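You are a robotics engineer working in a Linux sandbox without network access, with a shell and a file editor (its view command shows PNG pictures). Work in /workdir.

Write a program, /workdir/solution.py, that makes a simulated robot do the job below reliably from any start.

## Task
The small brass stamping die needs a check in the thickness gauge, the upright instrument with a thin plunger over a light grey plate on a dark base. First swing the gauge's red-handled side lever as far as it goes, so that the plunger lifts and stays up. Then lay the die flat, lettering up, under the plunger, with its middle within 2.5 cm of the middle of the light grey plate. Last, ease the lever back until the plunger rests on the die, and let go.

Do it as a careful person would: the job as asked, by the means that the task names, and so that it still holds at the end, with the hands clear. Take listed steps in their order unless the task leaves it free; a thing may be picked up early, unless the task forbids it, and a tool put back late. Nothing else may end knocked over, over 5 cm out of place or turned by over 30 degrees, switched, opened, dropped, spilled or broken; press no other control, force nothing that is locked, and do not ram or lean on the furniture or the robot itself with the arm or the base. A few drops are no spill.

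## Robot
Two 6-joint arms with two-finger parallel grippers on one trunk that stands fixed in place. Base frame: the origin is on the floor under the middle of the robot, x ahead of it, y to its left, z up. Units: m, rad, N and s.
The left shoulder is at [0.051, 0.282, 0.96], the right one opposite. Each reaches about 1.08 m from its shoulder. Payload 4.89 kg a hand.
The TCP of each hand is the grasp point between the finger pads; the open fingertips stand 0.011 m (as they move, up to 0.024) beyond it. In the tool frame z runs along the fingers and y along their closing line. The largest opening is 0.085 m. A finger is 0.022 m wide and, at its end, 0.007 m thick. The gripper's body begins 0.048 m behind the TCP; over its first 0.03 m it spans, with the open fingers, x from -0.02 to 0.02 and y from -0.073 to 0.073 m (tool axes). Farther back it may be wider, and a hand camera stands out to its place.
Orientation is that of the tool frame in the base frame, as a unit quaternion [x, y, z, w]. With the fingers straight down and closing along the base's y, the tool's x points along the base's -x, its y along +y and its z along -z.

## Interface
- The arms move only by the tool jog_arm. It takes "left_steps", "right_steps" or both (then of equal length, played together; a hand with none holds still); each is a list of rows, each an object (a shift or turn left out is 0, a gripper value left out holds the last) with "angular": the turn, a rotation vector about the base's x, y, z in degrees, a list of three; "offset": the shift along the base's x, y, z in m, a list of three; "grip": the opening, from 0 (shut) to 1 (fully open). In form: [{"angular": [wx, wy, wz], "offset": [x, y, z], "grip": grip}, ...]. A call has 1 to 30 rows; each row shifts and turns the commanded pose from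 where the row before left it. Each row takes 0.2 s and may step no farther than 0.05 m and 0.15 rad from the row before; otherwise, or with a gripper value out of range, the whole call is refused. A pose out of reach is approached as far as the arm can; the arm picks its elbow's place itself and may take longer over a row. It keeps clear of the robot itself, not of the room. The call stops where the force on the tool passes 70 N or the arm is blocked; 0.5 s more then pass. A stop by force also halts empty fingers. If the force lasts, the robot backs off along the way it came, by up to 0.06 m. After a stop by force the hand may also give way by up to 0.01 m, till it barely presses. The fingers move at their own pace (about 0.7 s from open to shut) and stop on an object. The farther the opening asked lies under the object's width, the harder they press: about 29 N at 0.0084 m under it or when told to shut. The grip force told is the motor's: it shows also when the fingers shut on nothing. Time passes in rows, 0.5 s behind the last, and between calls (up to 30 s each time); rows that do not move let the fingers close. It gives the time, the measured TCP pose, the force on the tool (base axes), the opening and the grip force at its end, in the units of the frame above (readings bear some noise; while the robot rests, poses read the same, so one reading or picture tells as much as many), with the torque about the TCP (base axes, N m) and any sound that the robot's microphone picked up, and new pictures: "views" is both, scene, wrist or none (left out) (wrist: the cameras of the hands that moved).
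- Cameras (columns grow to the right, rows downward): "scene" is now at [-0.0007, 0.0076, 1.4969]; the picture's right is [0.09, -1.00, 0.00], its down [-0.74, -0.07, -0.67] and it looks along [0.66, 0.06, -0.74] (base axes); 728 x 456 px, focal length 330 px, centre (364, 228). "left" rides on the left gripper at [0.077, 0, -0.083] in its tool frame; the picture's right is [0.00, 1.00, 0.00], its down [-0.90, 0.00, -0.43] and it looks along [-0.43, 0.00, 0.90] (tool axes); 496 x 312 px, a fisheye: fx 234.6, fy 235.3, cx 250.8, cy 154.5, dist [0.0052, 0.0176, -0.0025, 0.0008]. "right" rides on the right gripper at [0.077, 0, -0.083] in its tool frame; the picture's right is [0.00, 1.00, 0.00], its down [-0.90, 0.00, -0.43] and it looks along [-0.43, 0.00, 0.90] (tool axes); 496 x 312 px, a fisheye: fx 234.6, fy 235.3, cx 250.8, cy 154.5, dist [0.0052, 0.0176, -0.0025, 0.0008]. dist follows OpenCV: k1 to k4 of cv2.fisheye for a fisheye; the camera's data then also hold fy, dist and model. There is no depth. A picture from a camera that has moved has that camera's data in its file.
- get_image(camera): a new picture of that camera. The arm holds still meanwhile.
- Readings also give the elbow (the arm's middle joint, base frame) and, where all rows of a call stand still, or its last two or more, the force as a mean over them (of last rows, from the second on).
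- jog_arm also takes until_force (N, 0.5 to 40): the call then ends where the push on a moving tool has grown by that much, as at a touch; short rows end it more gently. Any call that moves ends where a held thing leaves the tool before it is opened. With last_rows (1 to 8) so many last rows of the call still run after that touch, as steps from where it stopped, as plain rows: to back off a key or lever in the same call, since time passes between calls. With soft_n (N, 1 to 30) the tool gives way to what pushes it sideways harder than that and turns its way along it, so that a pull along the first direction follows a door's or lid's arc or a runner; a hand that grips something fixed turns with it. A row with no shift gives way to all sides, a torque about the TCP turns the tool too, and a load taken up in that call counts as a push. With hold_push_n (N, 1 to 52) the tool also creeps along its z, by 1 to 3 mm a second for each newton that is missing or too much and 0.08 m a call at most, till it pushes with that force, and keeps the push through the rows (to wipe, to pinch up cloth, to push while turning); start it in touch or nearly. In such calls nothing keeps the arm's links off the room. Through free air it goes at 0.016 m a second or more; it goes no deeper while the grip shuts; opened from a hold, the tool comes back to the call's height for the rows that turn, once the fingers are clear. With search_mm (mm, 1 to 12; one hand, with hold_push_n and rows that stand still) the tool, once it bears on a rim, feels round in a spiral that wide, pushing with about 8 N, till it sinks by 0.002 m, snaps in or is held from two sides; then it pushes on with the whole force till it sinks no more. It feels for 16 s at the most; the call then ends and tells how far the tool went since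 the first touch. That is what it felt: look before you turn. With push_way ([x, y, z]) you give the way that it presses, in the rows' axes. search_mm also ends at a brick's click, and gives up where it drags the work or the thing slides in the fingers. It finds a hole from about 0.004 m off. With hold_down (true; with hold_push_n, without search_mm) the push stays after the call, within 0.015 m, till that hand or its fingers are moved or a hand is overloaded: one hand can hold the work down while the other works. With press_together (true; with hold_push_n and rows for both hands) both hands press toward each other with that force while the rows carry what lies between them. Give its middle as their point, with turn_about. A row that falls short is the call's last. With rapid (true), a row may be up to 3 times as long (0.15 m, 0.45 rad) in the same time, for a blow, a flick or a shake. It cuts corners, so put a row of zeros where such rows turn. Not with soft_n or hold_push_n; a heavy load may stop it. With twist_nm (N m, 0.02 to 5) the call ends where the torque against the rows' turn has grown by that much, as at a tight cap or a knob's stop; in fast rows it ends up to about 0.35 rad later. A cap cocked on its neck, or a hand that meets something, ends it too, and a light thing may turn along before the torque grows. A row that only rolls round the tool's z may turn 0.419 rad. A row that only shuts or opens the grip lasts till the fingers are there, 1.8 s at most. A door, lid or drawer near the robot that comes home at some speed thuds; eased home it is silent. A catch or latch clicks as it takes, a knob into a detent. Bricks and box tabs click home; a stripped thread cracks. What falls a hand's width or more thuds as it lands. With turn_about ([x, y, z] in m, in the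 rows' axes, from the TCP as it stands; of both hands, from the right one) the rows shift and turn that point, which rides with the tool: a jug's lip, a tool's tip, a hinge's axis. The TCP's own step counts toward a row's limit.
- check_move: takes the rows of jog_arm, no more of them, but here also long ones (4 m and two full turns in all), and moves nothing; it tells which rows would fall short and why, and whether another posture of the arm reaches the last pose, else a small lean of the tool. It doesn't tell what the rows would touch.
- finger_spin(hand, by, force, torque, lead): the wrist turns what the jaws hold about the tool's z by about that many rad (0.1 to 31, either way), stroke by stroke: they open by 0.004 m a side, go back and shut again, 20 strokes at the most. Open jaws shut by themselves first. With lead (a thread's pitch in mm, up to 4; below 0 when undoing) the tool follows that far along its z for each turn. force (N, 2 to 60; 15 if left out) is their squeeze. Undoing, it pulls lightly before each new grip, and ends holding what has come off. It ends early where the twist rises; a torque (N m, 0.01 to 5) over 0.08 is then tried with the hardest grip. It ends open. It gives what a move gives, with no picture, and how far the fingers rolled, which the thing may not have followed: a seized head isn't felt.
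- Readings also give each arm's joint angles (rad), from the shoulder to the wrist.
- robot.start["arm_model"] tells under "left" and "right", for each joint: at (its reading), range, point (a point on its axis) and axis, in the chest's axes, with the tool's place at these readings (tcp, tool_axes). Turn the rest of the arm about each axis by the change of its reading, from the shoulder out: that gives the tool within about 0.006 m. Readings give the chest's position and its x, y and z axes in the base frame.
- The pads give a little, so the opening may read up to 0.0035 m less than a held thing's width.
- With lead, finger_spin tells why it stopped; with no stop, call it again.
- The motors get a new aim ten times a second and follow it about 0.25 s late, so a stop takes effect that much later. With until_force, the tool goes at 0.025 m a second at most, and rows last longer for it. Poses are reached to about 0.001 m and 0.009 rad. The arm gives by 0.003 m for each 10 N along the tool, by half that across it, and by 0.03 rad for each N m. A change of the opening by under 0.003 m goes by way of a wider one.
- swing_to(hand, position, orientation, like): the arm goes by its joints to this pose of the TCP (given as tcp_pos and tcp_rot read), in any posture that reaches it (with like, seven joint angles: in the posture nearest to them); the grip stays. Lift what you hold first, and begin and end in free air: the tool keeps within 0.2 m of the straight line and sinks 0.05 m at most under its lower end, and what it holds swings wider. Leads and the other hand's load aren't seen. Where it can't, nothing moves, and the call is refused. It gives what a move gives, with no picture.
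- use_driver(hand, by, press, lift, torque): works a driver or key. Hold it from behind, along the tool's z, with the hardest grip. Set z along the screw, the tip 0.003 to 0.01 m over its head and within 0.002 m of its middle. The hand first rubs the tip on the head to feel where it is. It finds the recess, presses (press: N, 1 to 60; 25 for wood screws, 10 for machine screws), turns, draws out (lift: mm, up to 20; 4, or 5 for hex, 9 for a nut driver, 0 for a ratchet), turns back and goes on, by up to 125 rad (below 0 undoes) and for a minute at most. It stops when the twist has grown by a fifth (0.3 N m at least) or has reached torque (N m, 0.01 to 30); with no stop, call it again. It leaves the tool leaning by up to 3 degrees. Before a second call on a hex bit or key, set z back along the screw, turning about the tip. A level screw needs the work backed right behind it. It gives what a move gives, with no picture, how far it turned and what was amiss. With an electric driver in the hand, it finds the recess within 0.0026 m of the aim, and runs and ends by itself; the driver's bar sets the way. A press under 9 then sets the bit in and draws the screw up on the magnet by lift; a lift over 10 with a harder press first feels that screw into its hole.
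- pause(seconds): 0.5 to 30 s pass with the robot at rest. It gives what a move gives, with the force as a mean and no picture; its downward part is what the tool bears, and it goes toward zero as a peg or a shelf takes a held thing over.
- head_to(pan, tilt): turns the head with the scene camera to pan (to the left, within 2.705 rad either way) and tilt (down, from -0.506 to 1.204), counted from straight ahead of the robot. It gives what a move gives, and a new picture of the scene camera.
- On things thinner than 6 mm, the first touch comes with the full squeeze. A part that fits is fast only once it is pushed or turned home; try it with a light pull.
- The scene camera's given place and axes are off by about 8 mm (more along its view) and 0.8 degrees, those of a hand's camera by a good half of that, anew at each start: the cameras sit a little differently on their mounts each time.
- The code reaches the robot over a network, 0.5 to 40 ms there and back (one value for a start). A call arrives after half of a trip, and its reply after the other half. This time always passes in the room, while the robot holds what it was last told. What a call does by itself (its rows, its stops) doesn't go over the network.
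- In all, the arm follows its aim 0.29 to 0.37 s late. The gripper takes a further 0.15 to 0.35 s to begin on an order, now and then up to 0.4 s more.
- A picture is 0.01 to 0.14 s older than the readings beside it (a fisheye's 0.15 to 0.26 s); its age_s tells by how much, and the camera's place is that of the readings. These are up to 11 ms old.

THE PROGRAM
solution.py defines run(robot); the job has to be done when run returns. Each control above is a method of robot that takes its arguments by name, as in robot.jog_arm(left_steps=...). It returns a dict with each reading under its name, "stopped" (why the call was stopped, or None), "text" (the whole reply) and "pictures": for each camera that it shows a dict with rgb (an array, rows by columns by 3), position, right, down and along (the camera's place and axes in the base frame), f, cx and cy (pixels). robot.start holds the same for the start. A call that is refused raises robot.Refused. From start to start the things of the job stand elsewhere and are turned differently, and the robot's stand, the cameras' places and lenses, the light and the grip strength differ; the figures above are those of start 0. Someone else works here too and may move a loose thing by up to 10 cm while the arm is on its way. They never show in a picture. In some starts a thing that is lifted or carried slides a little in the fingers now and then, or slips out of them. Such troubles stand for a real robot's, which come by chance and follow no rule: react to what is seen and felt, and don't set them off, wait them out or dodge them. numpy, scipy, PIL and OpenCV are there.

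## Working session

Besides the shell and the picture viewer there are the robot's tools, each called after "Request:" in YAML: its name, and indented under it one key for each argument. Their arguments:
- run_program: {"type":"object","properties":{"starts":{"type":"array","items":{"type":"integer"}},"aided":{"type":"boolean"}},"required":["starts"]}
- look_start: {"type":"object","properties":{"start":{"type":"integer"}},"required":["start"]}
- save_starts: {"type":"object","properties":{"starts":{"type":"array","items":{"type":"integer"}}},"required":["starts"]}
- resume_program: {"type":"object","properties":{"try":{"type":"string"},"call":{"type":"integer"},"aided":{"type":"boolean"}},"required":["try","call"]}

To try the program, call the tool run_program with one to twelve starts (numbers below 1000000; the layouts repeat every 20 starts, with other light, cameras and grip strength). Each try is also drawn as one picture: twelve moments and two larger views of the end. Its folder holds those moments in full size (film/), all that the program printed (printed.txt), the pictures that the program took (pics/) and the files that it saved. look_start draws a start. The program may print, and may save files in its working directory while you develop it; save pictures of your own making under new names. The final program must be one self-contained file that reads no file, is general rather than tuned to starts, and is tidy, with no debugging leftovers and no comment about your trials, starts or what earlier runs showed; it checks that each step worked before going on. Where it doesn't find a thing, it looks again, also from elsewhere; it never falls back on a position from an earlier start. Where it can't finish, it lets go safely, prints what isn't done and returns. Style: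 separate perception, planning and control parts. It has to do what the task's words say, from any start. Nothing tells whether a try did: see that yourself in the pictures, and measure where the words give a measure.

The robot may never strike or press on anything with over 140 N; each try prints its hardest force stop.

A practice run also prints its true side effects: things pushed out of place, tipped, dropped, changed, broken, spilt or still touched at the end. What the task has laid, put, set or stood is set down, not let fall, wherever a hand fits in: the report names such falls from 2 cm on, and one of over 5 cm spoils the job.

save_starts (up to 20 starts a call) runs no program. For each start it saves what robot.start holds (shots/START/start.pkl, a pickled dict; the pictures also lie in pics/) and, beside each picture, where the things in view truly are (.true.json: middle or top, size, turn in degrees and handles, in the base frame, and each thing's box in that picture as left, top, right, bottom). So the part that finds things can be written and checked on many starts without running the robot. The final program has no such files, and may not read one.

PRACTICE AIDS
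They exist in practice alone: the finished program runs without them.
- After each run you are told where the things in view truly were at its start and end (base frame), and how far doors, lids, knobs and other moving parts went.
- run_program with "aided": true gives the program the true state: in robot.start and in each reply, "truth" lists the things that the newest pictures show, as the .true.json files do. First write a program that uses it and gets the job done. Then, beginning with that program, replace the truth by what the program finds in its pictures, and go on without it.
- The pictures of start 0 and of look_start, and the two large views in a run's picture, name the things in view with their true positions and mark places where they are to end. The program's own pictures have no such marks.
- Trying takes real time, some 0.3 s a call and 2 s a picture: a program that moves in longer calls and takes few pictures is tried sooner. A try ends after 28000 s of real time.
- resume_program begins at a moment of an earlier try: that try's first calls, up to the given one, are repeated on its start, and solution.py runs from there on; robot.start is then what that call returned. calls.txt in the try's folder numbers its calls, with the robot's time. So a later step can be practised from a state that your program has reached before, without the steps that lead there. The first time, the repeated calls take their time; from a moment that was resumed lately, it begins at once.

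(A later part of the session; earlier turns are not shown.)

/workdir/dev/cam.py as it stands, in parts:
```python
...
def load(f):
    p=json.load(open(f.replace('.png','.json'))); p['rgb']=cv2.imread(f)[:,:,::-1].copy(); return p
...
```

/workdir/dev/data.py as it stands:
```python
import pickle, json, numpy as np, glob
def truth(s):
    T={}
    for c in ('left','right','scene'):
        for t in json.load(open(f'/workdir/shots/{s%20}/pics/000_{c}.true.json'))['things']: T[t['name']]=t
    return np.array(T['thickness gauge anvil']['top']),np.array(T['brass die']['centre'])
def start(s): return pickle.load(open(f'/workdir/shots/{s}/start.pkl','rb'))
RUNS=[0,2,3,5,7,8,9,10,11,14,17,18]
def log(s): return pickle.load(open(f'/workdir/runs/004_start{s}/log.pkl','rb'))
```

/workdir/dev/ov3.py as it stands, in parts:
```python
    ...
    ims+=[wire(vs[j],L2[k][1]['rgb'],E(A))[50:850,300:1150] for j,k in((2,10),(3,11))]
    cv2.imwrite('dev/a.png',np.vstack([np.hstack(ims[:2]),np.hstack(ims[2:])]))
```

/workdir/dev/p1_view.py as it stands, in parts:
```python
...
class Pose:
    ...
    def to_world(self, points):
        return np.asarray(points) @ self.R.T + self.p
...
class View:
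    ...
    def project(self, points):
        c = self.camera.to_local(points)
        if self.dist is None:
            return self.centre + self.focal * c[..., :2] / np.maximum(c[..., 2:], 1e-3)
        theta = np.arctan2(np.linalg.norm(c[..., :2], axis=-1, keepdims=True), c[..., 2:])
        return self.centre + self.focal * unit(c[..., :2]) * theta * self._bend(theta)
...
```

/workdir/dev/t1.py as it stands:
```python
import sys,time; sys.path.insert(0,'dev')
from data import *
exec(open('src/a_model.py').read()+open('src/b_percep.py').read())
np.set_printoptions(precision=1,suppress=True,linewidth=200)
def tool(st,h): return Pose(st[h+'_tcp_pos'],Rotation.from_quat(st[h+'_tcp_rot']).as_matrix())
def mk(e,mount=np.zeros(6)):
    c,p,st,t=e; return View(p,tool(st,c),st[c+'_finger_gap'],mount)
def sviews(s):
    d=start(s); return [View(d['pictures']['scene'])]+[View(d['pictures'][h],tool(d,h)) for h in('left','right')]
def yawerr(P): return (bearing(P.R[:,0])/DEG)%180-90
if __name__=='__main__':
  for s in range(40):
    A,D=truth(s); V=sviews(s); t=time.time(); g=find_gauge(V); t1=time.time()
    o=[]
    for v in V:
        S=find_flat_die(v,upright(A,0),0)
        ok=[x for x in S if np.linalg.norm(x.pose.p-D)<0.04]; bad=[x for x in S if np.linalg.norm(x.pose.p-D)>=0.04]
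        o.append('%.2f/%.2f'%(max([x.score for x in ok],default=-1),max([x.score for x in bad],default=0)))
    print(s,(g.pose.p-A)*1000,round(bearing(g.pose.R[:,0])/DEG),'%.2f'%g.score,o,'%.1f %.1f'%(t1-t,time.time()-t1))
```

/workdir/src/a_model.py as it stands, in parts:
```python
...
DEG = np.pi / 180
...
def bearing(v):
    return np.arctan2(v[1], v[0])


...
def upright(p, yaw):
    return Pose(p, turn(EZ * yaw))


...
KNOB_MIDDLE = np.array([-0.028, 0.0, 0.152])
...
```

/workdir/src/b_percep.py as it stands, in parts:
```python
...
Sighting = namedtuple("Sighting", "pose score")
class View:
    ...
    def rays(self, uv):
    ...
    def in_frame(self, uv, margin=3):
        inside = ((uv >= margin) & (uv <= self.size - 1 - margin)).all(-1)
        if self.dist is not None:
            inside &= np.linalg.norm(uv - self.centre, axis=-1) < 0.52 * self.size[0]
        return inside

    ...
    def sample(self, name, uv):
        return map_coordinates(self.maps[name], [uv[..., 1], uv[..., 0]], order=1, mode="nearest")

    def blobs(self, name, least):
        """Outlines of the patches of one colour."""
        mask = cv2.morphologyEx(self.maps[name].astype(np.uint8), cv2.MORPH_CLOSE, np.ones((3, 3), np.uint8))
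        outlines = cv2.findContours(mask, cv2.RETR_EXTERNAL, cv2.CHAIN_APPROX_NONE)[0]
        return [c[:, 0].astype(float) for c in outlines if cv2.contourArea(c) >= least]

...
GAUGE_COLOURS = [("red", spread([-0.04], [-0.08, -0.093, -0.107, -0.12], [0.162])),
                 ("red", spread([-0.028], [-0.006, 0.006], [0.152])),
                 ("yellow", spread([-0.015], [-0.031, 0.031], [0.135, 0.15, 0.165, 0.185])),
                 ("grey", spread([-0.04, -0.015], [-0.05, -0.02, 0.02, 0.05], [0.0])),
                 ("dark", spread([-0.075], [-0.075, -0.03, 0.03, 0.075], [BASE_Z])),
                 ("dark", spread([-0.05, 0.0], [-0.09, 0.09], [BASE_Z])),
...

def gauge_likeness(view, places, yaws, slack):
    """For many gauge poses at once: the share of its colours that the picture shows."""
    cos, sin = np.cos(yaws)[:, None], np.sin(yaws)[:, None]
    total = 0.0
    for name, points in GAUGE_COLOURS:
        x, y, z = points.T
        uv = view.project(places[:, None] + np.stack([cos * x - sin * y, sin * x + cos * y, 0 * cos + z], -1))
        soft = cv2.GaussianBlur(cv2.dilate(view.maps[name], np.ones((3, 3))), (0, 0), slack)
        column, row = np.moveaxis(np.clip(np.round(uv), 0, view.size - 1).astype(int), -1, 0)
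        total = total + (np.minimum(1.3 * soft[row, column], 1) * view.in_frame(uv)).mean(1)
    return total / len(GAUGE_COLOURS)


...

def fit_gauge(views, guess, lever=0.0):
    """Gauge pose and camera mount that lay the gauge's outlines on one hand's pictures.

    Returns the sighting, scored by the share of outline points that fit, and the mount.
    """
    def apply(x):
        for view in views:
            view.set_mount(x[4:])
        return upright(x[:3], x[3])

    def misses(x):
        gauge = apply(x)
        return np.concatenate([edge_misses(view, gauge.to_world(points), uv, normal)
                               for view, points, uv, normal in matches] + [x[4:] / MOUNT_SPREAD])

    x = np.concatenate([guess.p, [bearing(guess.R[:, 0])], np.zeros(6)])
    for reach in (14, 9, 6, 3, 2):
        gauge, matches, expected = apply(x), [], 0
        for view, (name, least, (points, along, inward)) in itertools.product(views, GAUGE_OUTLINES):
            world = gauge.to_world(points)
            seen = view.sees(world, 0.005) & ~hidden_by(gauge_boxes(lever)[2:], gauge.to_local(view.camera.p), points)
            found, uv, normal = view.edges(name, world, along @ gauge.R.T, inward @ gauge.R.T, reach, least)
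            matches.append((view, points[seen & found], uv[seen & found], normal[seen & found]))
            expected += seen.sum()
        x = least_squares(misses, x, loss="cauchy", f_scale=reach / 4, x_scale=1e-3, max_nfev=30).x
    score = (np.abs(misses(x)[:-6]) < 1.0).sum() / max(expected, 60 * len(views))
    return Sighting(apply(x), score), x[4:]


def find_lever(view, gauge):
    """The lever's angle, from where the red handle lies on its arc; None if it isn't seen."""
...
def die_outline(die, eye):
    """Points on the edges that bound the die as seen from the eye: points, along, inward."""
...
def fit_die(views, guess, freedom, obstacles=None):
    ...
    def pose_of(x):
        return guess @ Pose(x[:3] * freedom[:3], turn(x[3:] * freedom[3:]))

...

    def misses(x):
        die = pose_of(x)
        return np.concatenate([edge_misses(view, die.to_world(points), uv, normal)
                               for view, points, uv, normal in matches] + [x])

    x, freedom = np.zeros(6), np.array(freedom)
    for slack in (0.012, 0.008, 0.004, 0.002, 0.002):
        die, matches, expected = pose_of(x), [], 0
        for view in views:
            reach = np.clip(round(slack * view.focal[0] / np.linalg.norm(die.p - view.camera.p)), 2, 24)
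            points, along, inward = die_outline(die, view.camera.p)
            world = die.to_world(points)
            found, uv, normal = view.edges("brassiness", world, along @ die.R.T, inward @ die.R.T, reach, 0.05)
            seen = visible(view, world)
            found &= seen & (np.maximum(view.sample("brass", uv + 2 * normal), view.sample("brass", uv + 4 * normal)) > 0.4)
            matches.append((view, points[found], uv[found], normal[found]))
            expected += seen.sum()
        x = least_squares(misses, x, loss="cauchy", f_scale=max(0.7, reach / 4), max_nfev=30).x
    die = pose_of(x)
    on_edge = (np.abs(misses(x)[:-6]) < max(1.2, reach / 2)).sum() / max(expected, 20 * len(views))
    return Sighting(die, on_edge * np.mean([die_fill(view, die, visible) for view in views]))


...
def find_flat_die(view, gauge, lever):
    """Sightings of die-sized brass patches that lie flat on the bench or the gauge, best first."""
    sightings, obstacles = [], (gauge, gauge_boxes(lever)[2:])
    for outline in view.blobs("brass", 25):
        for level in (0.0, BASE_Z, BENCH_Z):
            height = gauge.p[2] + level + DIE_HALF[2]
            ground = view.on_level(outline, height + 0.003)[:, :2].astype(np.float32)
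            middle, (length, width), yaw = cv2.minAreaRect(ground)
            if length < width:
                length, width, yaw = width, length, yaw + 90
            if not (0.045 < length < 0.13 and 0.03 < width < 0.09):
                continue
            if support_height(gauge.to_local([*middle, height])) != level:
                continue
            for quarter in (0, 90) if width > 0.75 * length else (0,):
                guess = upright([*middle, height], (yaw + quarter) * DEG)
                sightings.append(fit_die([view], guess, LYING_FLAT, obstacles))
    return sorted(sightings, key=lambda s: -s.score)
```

```bash
cd /workdir; cat > dev/t2.py <<'E'
exec(open('dev/t1.py').read().split("if __name__")[0])
tiles=[]
for s in (1,2,3,6,8,23,24,28,32,37):
    A,D=truth(s); V=sviews(s); d=start(s)
    for v,c in zip(V,('scene','left','right')):
        for x in find_flat_die(v,upright(A,0),0):
            if np.linalg.norm(x.pose.p-D)>=0.04 and x.score>0.23:
                u,w=v.project(x.pose.p); rgb=d['pictures'][c]['rgb'][:,:,::-1]
                t=cv2.resize(cv2.getRectSubPix(np.ascontiguousarray(rgb),(60,60),(u,w)),None,fx=4,fy=4,interpolation=cv2.INTER_CUBIC)
                for q in v.project(x.pose.to_world(die_outline(x.pose,v.camera.p)[0])): cv2.circle(t,tuple(np.int32((q-[u,w]+30)*4)),1,(0,255,0))
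                cv2.putText(t,'%d %s %.2f'%(s,c,x.score),(3,14),0,.5,(255,255,0)); tiles.append(t); print(s,c,x.pose.p*100,end='; ')
tiles+=[0*tiles[0]]*(-len(tiles)%6)
cv2.imwrite('dev/a.png',np.vstack([np.hstack(tiles[i:i+6]) for i in range(0,len(tiles),6)]))
E
python3 dev/t2.py
```

```text
1 right [37.4 71.4 80.8]; 1 right [36.6 72.7 80.8]; 2 right [42.9 72.4 80.8]; 3 right [29.8 72.1 80.8]; 6 right [36.4 72.3 80.8]; 8 right [27.5 73.1 80.8]; 23 left [28.7 76.4 80.8]; 23 right [28.6 74.9 80.8]; 24 scene [107.4  31.   80.8]; 24 scene [103.   29.8  83.8]; 24 right [52.8 76.8 80.8]; 28 scene [73.3 24.  83.8]; 32 right [47.7 76.6 80.8]; 37 right [38.1 72.1 80.8]; 
```

View /workdir/dev/a.png

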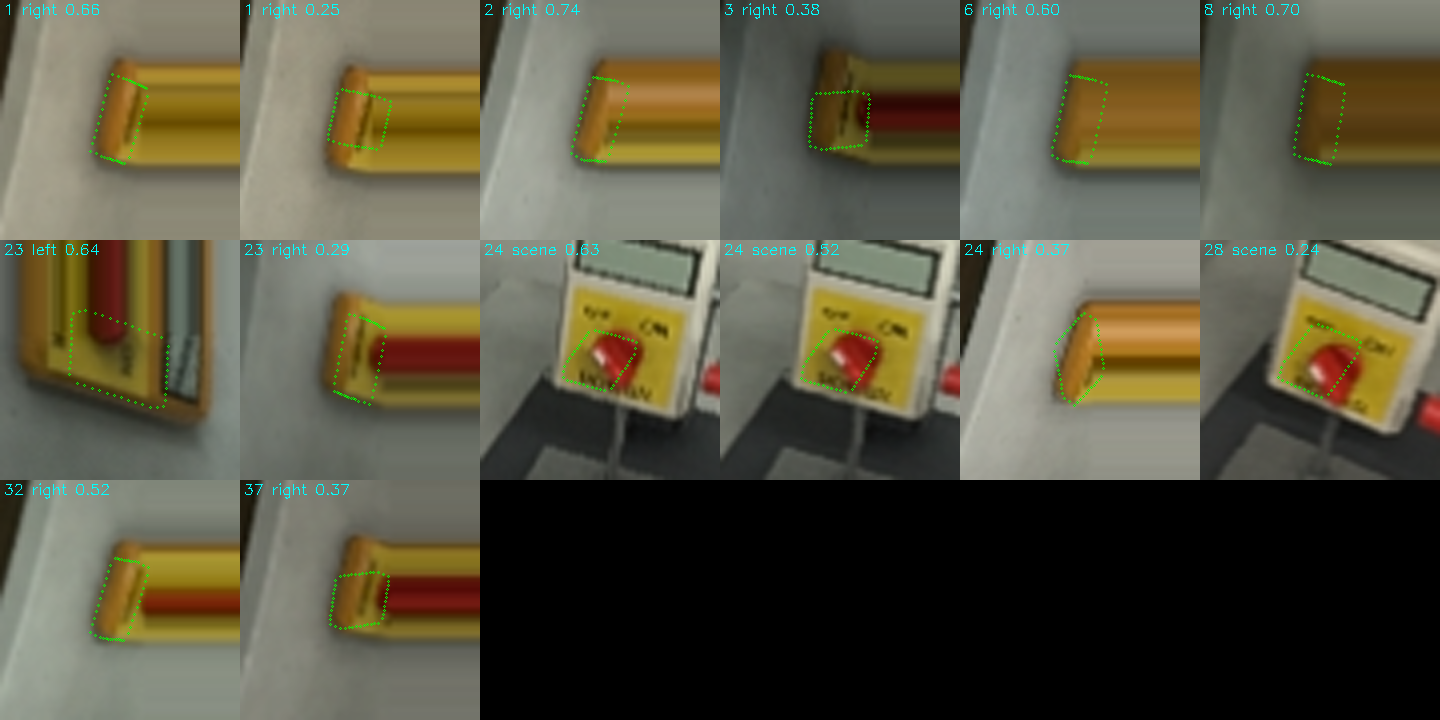

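```bash
cd /workdir; python3 - <<'E'
s=open('src/b_percep.py').read()
s=s.replace("""        die, matches, expected = pose_of(x), [], 0
        for view in views:
            reach = np.clip""","""        die, matches, expected, total = pose_of(x), [], 0, 0
        for view in views:
            reach = np.clip""")
s=s.replace("""            matches.append((view, points[found], uv[found], normal[found]))
            expected += seen.sum()
""","""            matches.append((view, points[found], uv[found], normal[found]))
            expected, total = expected + seen.sum(), total + len(seen)
""")
s=s.replace("/ max(expected, 20 * len(views))","/ max(expected, 0.6 * total)")
s=s.replace("""    for outline in view.blobs("brass", 25):
        for level""","""    for outline in view.blobs("brass", 25):
        if not view.in_frame(outline).all():
            continue
        for level""")
a=s.index("def gauge_likeness"); b=s.index("def fit_gauge")
s=s[:a]+'''def gauge_likeness(view, places, yaws):
    """For many gauge poses at once: the share of its colours that the picture shows."""
    cos, sin = np.cos(yaws)[:, None], np.sin(yaws)[:, None]
    total = 0.0
    for name, points in GAUGE_COLOURS:
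        x, y, z = points.T
        uv = view.project(places[:, None] + np.stack([cos * x - sin * y, sin * x + cos * y, 0 * cos + z], -1))
        soft = cv2.GaussianBlur(cv2.dilate(view.maps[name], np.ones((3, 3))), (0, 0), 1.5)
        column, row = np.moveaxis(np.clip(np.round(uv), 0, view.size - 1).astype(int), -1, 0)
        total = total + (np.minimum(1.3 * soft[row, column], 1) * view.in_frame(uv)).mean(1)
    return total / len(GAUGE_COLOURS)


def knob_rays(view):
    """Directions to red patches that have yellow round them."""
    for outline in view.blobs("red", 6):
        middle = outline.mean(0)
        if view.sample("yellow", middle + 1.6 * (outline - middle)).mean() > 0.15:
            yield view.rays(middle)


def find_gauge(views):
    """Rough pose of the gauge: its colours are tried along the ray to every red knob."""
    depths, yaws = (g.ravel() for g in np.meshgrid(np.geomspace(0.15, 1.8, 160), np.arange(-72, 73, 6) * DEG))
    offsets = np.column_stack([KNOB_MIDDLE[0] * np.cos(yaws), KNOB_MIDDLE[0] * np.sin(yaws),
                               np.full(len(yaws), KNOB_MIDDLE[2])])
    best = Sighting(None, 0.0)
    for view in views:
        for ray in knob_rays(view):
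            places = view.camera.p + depths[:, None] * ray - offsets
            likeness = np.array([gauge_likeness(v, places, yaws) for v in views])
            scores = (likeness.max(0) + likeness.mean(0)) / 2
            if scores.max() > best.score:
                weights = np.exp((scores - scores.max()) / 0.02)
                pose = upright(np.average(places, 0, weights), np.average(yaws, 0, weights))
                best = Sighting(pose, scores.max())
    return best


'''+s[b:]
open('src/b_percep.py','w').write(s)
E
cat > dev/t3.py <<'E'
exec(open('dev/t1.py').read().split("if __name__")[0])
M=pickle.load(open('dev/mounts.pkl','rb'))
for s in RUNS:
    A,D=truth(s); L=log(s); V=[mk(L[k]) for k in (0,1,3)]
    t=time.time(); g=find_gauge(V); f,m=fit_gauge(V,g.pose)
    lv=[find_lever(mk(L[k],m),f.pose) for k in (0,1,3,4)]
    S=find_flat_die(mk(L[5],m),f.pose,0)
    print(s,(g.pose.p-A)*1000,round(bearing(g.pose.R[:,0])/DEG),'%.2f'%g.score,'|',(f.pose.p-A)*1000,'%.2f %.2f'%(bearing(f.pose.R[:,0])/DEG,f.score),(m-M[s])[:3]*1000,np.array(lv,float)/DEG,'|',(S[0].pose.p-D)*1000,'%.1f'%yawerr(S[0].pose),['%.2f'%x.score for x in S[:3]],'%.1f'%(time.time()-t))
E
python3 dev/t3.py; python3 dev/t1.py | awk '{printf "%s%s", $0, (NR%2?"   ":"\n")}' | sed "s/'//g"
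```

```text
0 [ 8.6  1.8 -6. ] 5 1.00 | [ 0.5 -1.   0.3] -0.09 1.00 [ 0.8 -0.4 -0.6] [-0.1  0.1  0.  -0.5] | [ 3.2 -1.   0.3] -0.3 ['0.74'] 2.6
2 [ 7.8 -0.3 -7.5] 3 1.00 | [-0.  -0.8 -0.4] -0.27 0.99 [ 0.4 -0.2  0.7] [0.1 0.4 0.2 0. ] | [ 2.8 -0.6 -0.5] -0.5 ['0.74'] 2.3
3 [-4.9 -2.2  5.9] 2 1.00 | [0.6 0.4 0.1] -0.18 1.00 [-0.3 -0.4 -0.4] [ 0.   0.1  0.  -0.4] | [3.1 0.6 0.1] -0.4 ['0.74'] 2.0
5 [ 4.3  2.7 -2.8] 3 1.00 | [-0.5  0.4 -0.4] 0.01 1.00 [-0.6  0.4  0.8] [-0.1  0.1  0.  -0.1] | [ 1.7  0.5 -0.4] -0.1 ['0.76'] 2.8
7 [  7.1   1.6 -12.6] 4 1.00 | [-0.6 -0.6  0.3] -0.13 0.99 [ 0.3  0.5 -0.1] [ 0.2  0.2  0.1 -0.4] | [ 1.7 -0.7  0.2] -0.8 ['0.76', '0.00'] 2.0
8 [ 4.7  3.1 -9.5] 2 1.00 | [-0.5 -0.2 -0.3] -0.11 1.00 [-0.2  0.4  0.7] [0.2 0.2 0.1 0. ] | [ 2.2 -0.2 -0.3] -0.1 ['0.74', '0.09'] 2.2
9 [ 6.3 -6.9 -2.1] 2 1.00 | [ 1.8  0.1 -0.4] -0.10 0.99 [ 0.4 -1.6 -0.1] [0.  0.9 0.  0. ] | [ 4.6 -0.  -0.5] -0.3 ['0.74'] 1.9
10 [  7.    9.3 -11.2] -1 0.95 | [ 0.4 -0.5 -0.7] -0.06 1.00 [ 0.4 -0.5  0.9] [-0.1  0.1  0.  -0.2] | [ 2.1 -0.3 -0.7] -0.2 ['0.78', '0.05', '0.02'] 3.1
11 [ 5.9 -1.7 -2.1] 2 1.00 | [ 0.1 -0.3 -0.1] -0.13 1.00 [-0.  -0.1  0.1] [ 0.1  0.1  0.1 -0.1] | [ 2.9 -0.8 -0.1] -0.2 ['0.74'] 2.7
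14 [ 1.9 -2.3 -2.9] 2 1.00 | [-0.8  0.2  0.3] -0.06 1.00 [-0.2  0.8 -0.2] [-0.1  0.   0.1 -0.4] | [1.9 0.6 0.3] 0.1 ['0.74', '0.04', '0.01'] 3.2
17 [  8.2   0.7 -11.2] 5 1.00 | [ 0.8 -0.  -0.3] -0.32 1.00 [ 0.1 -0.8  0.1] [0.  0.5 0.1 0.2] | [ 3.3  0.4 -0.3] -0.2 ['0.74', '0.01', '0.00'] 2.8
18 [ 6.9 -5.5 -7.2] 5 1.00 | [ 0.4 -1.3 -0.3] -0.21 1.00 [ 1.1 -0.2  0.5] [0.  0.5 0.1 0.4] | [ 2.9 -1.  -0.3] -0.2 ['0.74', '0.02', '0.01'] 2.7
0 [-12.9   2.3  10.2] 1 0.94 [0.58/0.05, 0.98/0.07, 1.00/0.00] 2.2 0.7   1 [-2.4  0.3  5.3] 0 0.97 [0.51/0.06, 0.76/0.03, 0.90/0.04] 2.4 0.7
2 [ 15.4 -14.1  10.9] -2 0.86 [0.63/0.05, 0.98/0.08, 0.59/0.03] 1.7 0.7   3 [ 13.    1.4 -14.9] -1 0.99 [0.58/0.11, 0.98/0.07, 0.98/0.10] 2.6 0.9
4 [-6.8 -8.4 12.4] 0 0.93 [0.52/0.05, 0.62/0.10, 0.65/0.06] 2.8 0.7   5 [ 4.9 -0.5 -0.2] 0 0.92 [0.49/0.08, 0.83/0.00, 0.58/0.00] 0.4 0.4
6 [-19.1   0.2  31.4] -4 0.92 [0.61/0.03, 0.98/0.00, 0.80/0.02] 2.5 0.6   7 [-8.5  0.8 -2.8] 3 0.92 [0.60/0.06, 0.52/0.20, 0.62/0.04] 2.1 0.5
8 [ 4.2  5.4 -5.1] 0 0.99 [0.75/0.03, 0.93/0.08, 0.96/0.04] 2.0 1.1   9 [-23.7  -7.3  18.1] -1 0.90 [0.46/0.05, 0.54/0.15, 0.49/0.05] 2.1 0.7
10 [ 11.1   9.2 -17.9] -3 0.98 [0.59/0.03, 0.93/0.06, 0.87/0.05] 2.1 1.3   11 [ 9.9  1.9 -9.4] 3 0.99 [0.68/0.05, 0.80/0.06, 0.96/0.01] 2.9 0.7
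12 [-19.7   4.5   2.4] 1 0.90 [0.58/0.05, 0.69/0.07, 0.87/0.02] 1.6 0.8   13 [ 7.9 -4.6 -7.8] -1 0.94 [0.66/0.08, 0.64/0.06, 0.77/0.00] 1.6 0.6
14 [-13.   -2.2   8.1] 4 0.87 [0.54/0.04, 0.58/0.00, 0.58/0.05] 2.0 0.4   15 [-3.9 -7.1  3.5] 4 0.92 [0.63/0.04, 0.98/0.00, 0.69/0.05] 2.1 0.4
16 [-8.6  8.4 14.9] -5 0.93 [0.64/0.13, 0.90/0.06, 0.62/0.08] 1.6 0.7   17 [ 19.6   8.  -20.9] 1 0.98 [0.64/0.09, 0.86/0.05, 0.96/0.03] 2.3 0.9
18 [-8.1 -2.   6.9] 0 0.98 [0.52/0.06, 0.98/0.08, 1.00/0.04] 1.8 0.8   19 [ 10.5  -3.6 -23.6] 4 0.95 [0.53/0.09, 0.95/0.00, 0.87/0.00] 2.5 0.4
20 [-19.8  -4.   11.8] 0 0.95 [0.68/0.10, 0.87/0.03, 0.96/0.04] 2.1 0.5   21 [  2.9   2.1 -13.2] 0 0.96 [0.54/0.04, 0.91/0.04, 1.00/0.02] 2.1 0.7
22 [ 22.1   3.5 -29.8] 3 0.95 [0.46/0.05, 0.92/0.11, 0.52/0.06] 1.6 0.6   23 [-0.2 -3.  -1. ] 0 0.98 [0.56/0.03, 0.98/0.02, 0.96/0.12] 2.0 0.8
24 [-12.3  -5.8   8.7] -1 0.94 [0.49/0.46, 0.56/0.08, 0.54/0.04] 2.0 0.6   25 [ 45.   -2.6 -16.6] -2 0.92 [0.57/0.09, 0.72/0.00, 0.59/0.22] 1.0 0.6
26 [ -7.6 -12.1   7.6] -4 0.98 [0.64/0.04, 0.91/0.00, 0.91/0.02] 2.1 0.7   27 [ -7.1  -1.2 -12.1] 5 0.95 [0.60/0.05, 0.61/0.00, 0.61/0.00] 3.0 0.5
28 [ -6.4   2.  -12. ] 1 1.00 [0.69/0.18, 1.00/0.05, 0.72/0.02] 3.2 1.3   29 [-14.2   1.    6.7] 1 0.97 [0.62/0.06, 0.53/0.15, 0.53/0.06] 1.8 0.9
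30 [-4.3  0.7 -8.9] 3 0.97 [0.61/0.05, 0.87/0.03, 0.66/0.03] 2.4 1.2   31 [  4.9  -1.6 -11.9] 3 0.93 [0.67/0.03, 0.89/0.00, 0.91/0.01] 2.4 0.5
32 [-14.9  -7.8   3.8] 3 0.93 [0.62/0.04, 0.78/0.04, 0.89/0.03] 2.2 0.9   33 [-4.9 -3.4  3. ] 2 0.96 [0.60/0.08, 0.69/0.04, 0.85/0.02] 2.0 0.7
34 [23.6 -2.7  0.4] -3 0.87 [0.61/0.08, 0.98/0.12, 0.58/0.02] 2.1 0.6   35 [-11.8  -1.9  14.9] 0 0.94 [0.57/0.03, 0.93/0.07, 0.65/0.05] 2.6 0.6
36 [ 57.1   2.7 -45.4] 5 0.94 [0.58/0.04, 0.52/0.12, 0.52/0.06] 1.9 0.5   37 [ 10.    9.  -26.1] 5 0.96 [0.61/0.05, 0.91/0.04, 0.98/0.07] 2.3 1.0
38 [-16.7  -7.9  18.5] 1 0.91 [0.62/0.06, 0.98/0.04, 0.62/0.03] 2.2 0.7   39 [  8.3  -2.  -15.8] 2 0.92 [0.50/0.06, 1.00/0.04, 1.00/0.09] 2.0 0.6
```

```bash
cd /workdir; ls -la . src dev runs | head -100; cat src/a_model.py
```

```text
.:
total 36
drwxr-xr-x  8 agent agent 4096 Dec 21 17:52 .
drwxr-xr-x 22 root  root  4096 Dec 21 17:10 ..
drwxr-xr-x  2 agent agent 4096 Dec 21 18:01 dev
drwxr-xr-x  2 agent agent 4096 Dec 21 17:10 pics
drwxr-xr-x 16 agent agent 4096 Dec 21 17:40 runs
drwxr-xr-x 42 agent agent 4096 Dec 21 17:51 shots
-rw-r--r--  1 agent agent 2742 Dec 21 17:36 solution.py
drwxr-xr-x  2 agent agent 4096 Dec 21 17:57 src
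drwxr-xr-x  3 agent agent 4096 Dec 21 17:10 start0

dev:
total 14844
drwxr-xr-x 2 agent agent    4096 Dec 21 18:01 .
drwxr-xr-x 8 agent agent    4096 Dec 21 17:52 ..
-rw-r--r-- 1 agent agent  622493 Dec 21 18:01 a.png
-rw-r--r-- 1 agent agent 2227938 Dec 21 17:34 b.png
-rw-r--r-- 1 agent agent  997807 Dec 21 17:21 c.png
-rw-r--r-- 1 agent agent    1568 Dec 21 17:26 cam.py
-rw-r--r-- 1 agent agent    1184 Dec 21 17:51 col.py
-rw-r--r-- 1 agent agent     490 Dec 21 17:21 crop.py
-rw-r--r-- 1 agent agent 2268046 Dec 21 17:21 d.png
-rw-r--r-- 1 agent agent     493 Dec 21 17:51 data.py
-rw-r--r-- 1 agent agent    2230 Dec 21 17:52 dims.py
-rw-r--r-- 1 agent agent    1667 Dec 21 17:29 exp_head.py
-rw-r--r-- 1 agent agent 1762360 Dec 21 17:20 m0.png
-rw-r--r-- 1 agent agent 1816724 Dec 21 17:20 m12.png
-rw-r--r-- 1 agent agent 1855937 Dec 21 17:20 m16.png
-rw-r--r-- 1 agent agent 1776163 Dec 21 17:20 m4.png
-rw-r--r-- 1 agent agent 1779881 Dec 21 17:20 m8.png
-rw-r--r-- 1 agent agent     646 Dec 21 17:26 mm.py
-rw-r--r-- 1 agent agent     393 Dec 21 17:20 mont.py
-rw-r--r-- 1 agent agent    1082 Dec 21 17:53 mounts.pkl
-rw-r--r-- 1 agent agent     605 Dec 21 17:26 ov.py
-rw-r--r-- 1 agent agent    1029 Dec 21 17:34 ov2.py
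-rw-r--r-- 1 agent agent    1928 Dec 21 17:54 ov3.py
-rw-r--r-- 1 agent agent    4780 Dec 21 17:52 p1_view.py
-rw-r--r-- 1 agent agent    1096 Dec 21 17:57 t1.py
-rw-r--r-- 1 agent agent     928 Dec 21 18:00 t2.py
-rw-r--r-- 1 agent agent     627 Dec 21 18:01 t3.py

runs:
total 64
drwxr-xr-x 16 agent agent 4096 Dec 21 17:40 .
drwxr-xr-x  8 agent agent 4096 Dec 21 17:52 ..
drwxr-xr-x  4 agent agent 4096 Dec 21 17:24 002_start1
drwxr-xr-x  4 agent agent 4096 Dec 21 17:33 003_start1
drwxr-xr-x  4 agent agent 4096 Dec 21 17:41 004_start0
drwxr-xr-x  4 agent agent 4096 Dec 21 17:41 004_start10
drwxr-xr-x  4 agent agent 4096 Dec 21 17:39 004_start11
drwxr-xr-x  4 agent agent 4096 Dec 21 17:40 004_start14
drwxr-xr-x  4 agent agent 4096 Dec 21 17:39 004_start17
drwxr-xr-x  4 agent agent 4096 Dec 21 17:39 004_start18
drwxr-xr-x  4 agent agent 4096 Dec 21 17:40 004_start2
drwxr-xr-x  4 agent agent 4096 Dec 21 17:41 004_start3
drwxr-xr-x  4 agent agent 4096 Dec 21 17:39 004_start5
drwxr-xr-x  4 agent agent 4096 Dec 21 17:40 004_start7
drwxr-xr-x  4 agent agent 4096 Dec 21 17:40 004_start8
drwxr-xr-x  4 agent agent 4096 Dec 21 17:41 004_start9

src:
total 32
drwxr-xr-x 2 agent agent  4096 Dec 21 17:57 .
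drwxr-xr-x 8 agent agent  4096 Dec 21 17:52 ..
-rw-r--r-- 1 agent agent  6006 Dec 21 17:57 a_model.py
-rw-r--r-- 1 agent agent 15509 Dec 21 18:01 b_percep.py
"""Check a brass die in the thickness gauge: lever up, die under the plunger, lever back.

Parts: geometry and shapes, perception (pictures to poses), planning (poses to
routes that keep clear), control (routes to robot calls) and the job itself.
"""
import itertools
from collections import namedtuple

import cv2
import numpy as np
from scipy.ndimage import map_coordinates
from scipy.optimize import least_squares
from scipy.spatial.transform import Rotation

# =============================================================================
# Geometry and shapes
# =============================================================================

EX, EY, EZ = np.eye(3)
DEG = np.pi / 180


class Trouble(Exception):
    """A step did not work."""


def unit(v):
    return v / (np.linalg.norm(v, axis=-1, keepdims=True) + 1e-12)


def turn(rotvec):
    return Rotation.from_rotvec(rotvec).as_matrix()


def turn_between(R_from, R_to):
    return Rotation.from_matrix(R_to @ R_from.T).as_rotvec()


def bearing(v):
    return np.arctan2(v[1], v[0])


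class Pose:
    """A place p and axes R (as columns)."""

    def __init__(self, p, R=np.eye(3)):
        self.p, self.R = np.array(p, float), np.array(R, float)

    def __matmul__(self, other):
        return Pose(self.p + self.R @ other.p, self.R @ other.R)

    def inverse(self):
        return Pose(-self.R.T @ self.p, self.R.T)

    def shifted(self, offset):
        return Pose(self.p + offset, self.R)

    def to_world(self, points):
        return np.asarray(points) @ self.R.T + self.p

    def to_local(self, points):
        return (np.asarray(points) - self.p) @ self.R

    def way_to(self, other, step, angle):
        """Evenly spaced poses after this one, up to the other."""
        shift, spin = other.p - self.p, turn_between(self.R, other.R)
        n = 1 + int(max(np.linalg.norm(shift) / step, np.linalg.norm(spin) / angle))
        return [Pose(self.p + shift * k / n, turn(spin * k / n) @ self.R) for k in range(1, n + 1)]


def upright(p, yaw):
    return Pose(p, turn(EZ * yaw))


def tool_axes(tilt, heading=0.0, roll=0.0):
    """Fingers down, then tilted to point along the heading; unrolled, the camera trails."""
    return turn(EZ * heading) @ turn(EY * (np.pi - tilt)) @ turn(EZ * roll)


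# The gauge's own frame: origin on the middle of the plate, x toward the column, z up.
BENCH_Z, BASE_Z = -0.038, -0.008
BASE = ((-0.095, -0.11, BENCH_Z), (0.185, 0.11, BASE_Z))
PLATE = ((-0.055, -0.065, BASE_Z), (0.055, 0.065, 0.0))
HEAD = ((-0.015, -0.05, 0.107), (0.008, 0.05, 0.252))
KNOB = ((-0.042, -0.019, 0.133), (-0.016, 0.019, 0.171))
COLUMN = ((0.115, -0.025, BASE_Z), (0.165, 0.025, 0.185))
BRIDGE = ((0.008, -0.022, 0.137), (0.115, 0.022, 0.187))
KNOB_MIDDLE = np.array([-0.028, 0.0, 0.152])
PLUNGER_X, PLUNGER_RADIUS, PLUNGER_LIFT = 0.02, 0.009, 0.04
LEVER_PIVOT = np.array([0.07, -0.1, 0.162])
LEVER_LENGTH, LEVER_SWING = 0.11, 60 * DEG
HANDLE_RADIUS, HANDLE_HALF = 0.01, 0.03

# The die's own frame: x along its length, z out of the lettered face.
DIE_HALF = np.array([0.035, 0.0225, 0.008])

WIDEST = 0.085
FINGER_HALF = 0.011
CAMERA_AT, CAMERA_LEAN = np.array([0.077, 0.0, -0.083]), 25.5 * DEG


def handle_middle(angle):
    return LEVER_PIVOT + LEVER_LENGTH * np.array([-np.cos(angle), 0.0, np.sin(angle)])


def gauge_boxes(angle, with_lever=True):
    """The gauge as boxes in its own frame, with the lever at this angle."""
    lift, r = PLUNGER_LIFT * angle / LEVER_SWING, PLUNGER_RADIUS
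    boxes = [BASE, PLATE, HEAD, KNOB, COLUMN, BRIDGE, ((PLUNGER_X - r, -r, lift), (PLUNGER_X + r, r, 0.14))]
    if with_lever:
        handle, half = handle_middle(angle), np.array([HANDLE_RADIUS, HANDLE_HALF, HANDLE_RADIUS])
        boxes.append((handle - half, handle + half))
        boxes += [(c - 0.01, c + 0.01) for c in np.linspace(LEVER_PIVOT, handle, 7) + 0.035 * EY]
    return np.array(boxes)


def support_height(xy):
    """Height of the surface under a point, in the gauge's frame."""
    for lo, hi in (PLATE, BASE):
        if lo[0] < xy[0] < hi[0] and lo[1] < xy[1] < hi[1]:
            return hi[2]
    return BENCH_Z


def fingertip_reach(gap):
    """How far the fingertips stand beyond the TCP; they swing forward as they shut."""
    return np.sqrt(0.0575 ** 2 - (gap / 2 - 0.0055) ** 2) - 0.033


def finger_boxes(gap):
    """Both fingers with their linkages and the palm, in the tool frame."""
    tip, half = fingertip_reach(gap), gap / 2
    one = np.array([((-0.011, half, tip - 0.04), (0.011, half + 0.008, tip)),
                    ((-0.011, half, tip - 0.04), (0.011, half + 0.014, tip - 0.007)),
                    ((-0.015, half - 0.005, tip - 0.06), (0.015, half + 0.033, tip - 0.04)),
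                    ((-0.02, 0.0, -0.1), (0.02, max(half + 0.033, 0.066), tip - 0.06))])
    other = one.copy()
    other[:, :, 1] = -one[:, ::-1, 1]
    return np.concatenate([one, other, [((-0.02, -0.03, -0.1), (0.02, 0.03, -0.048))]])


def box_corners(lo, hi):
    return np.array(list(itertools.product(*zip(lo, hi))))


def box_skin(lo, hi, spacing=0.009):
    """Points on the faces of a box."""
    grids = [np.linspace(a, b, 2 + int((b - a) / spacing)) for a, b in zip(lo, hi)]
    points = np.stack(np.meshgrid(*grids), -1).reshape(-1, 3)
    return points[(np.isclose(points, lo) | np.isclose(points, hi)).any(1)]


def distance_to(boxes, points):
    """Distance of each point to the nearest box, negative inside."""
    outside = np.maximum(boxes[:, None, 0] - points, points - boxes[:, None, 1])
    return (np.linalg.norm(np.maximum(outside, 0), axis=-1) + np.minimum(outside.max(-1), 0)).min(0)


def hidden_by(boxes, eye, points):
    """Which points have a box between them and the eye."""
    ray = points - eye
    ray = np.where(np.abs(ray) < 1e-9, 1e-9, ray)
    a, b = (boxes[:, None, 0] - eye) / ray, (boxes[:, None, 1] - eye) / ray
    enter, leave = np.minimum(a, b).max(-1), np.maximum(a, b).min(-1)
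    return ((enter < leave) & (leave > 0) & (enter < 0.985)).any(0)
```

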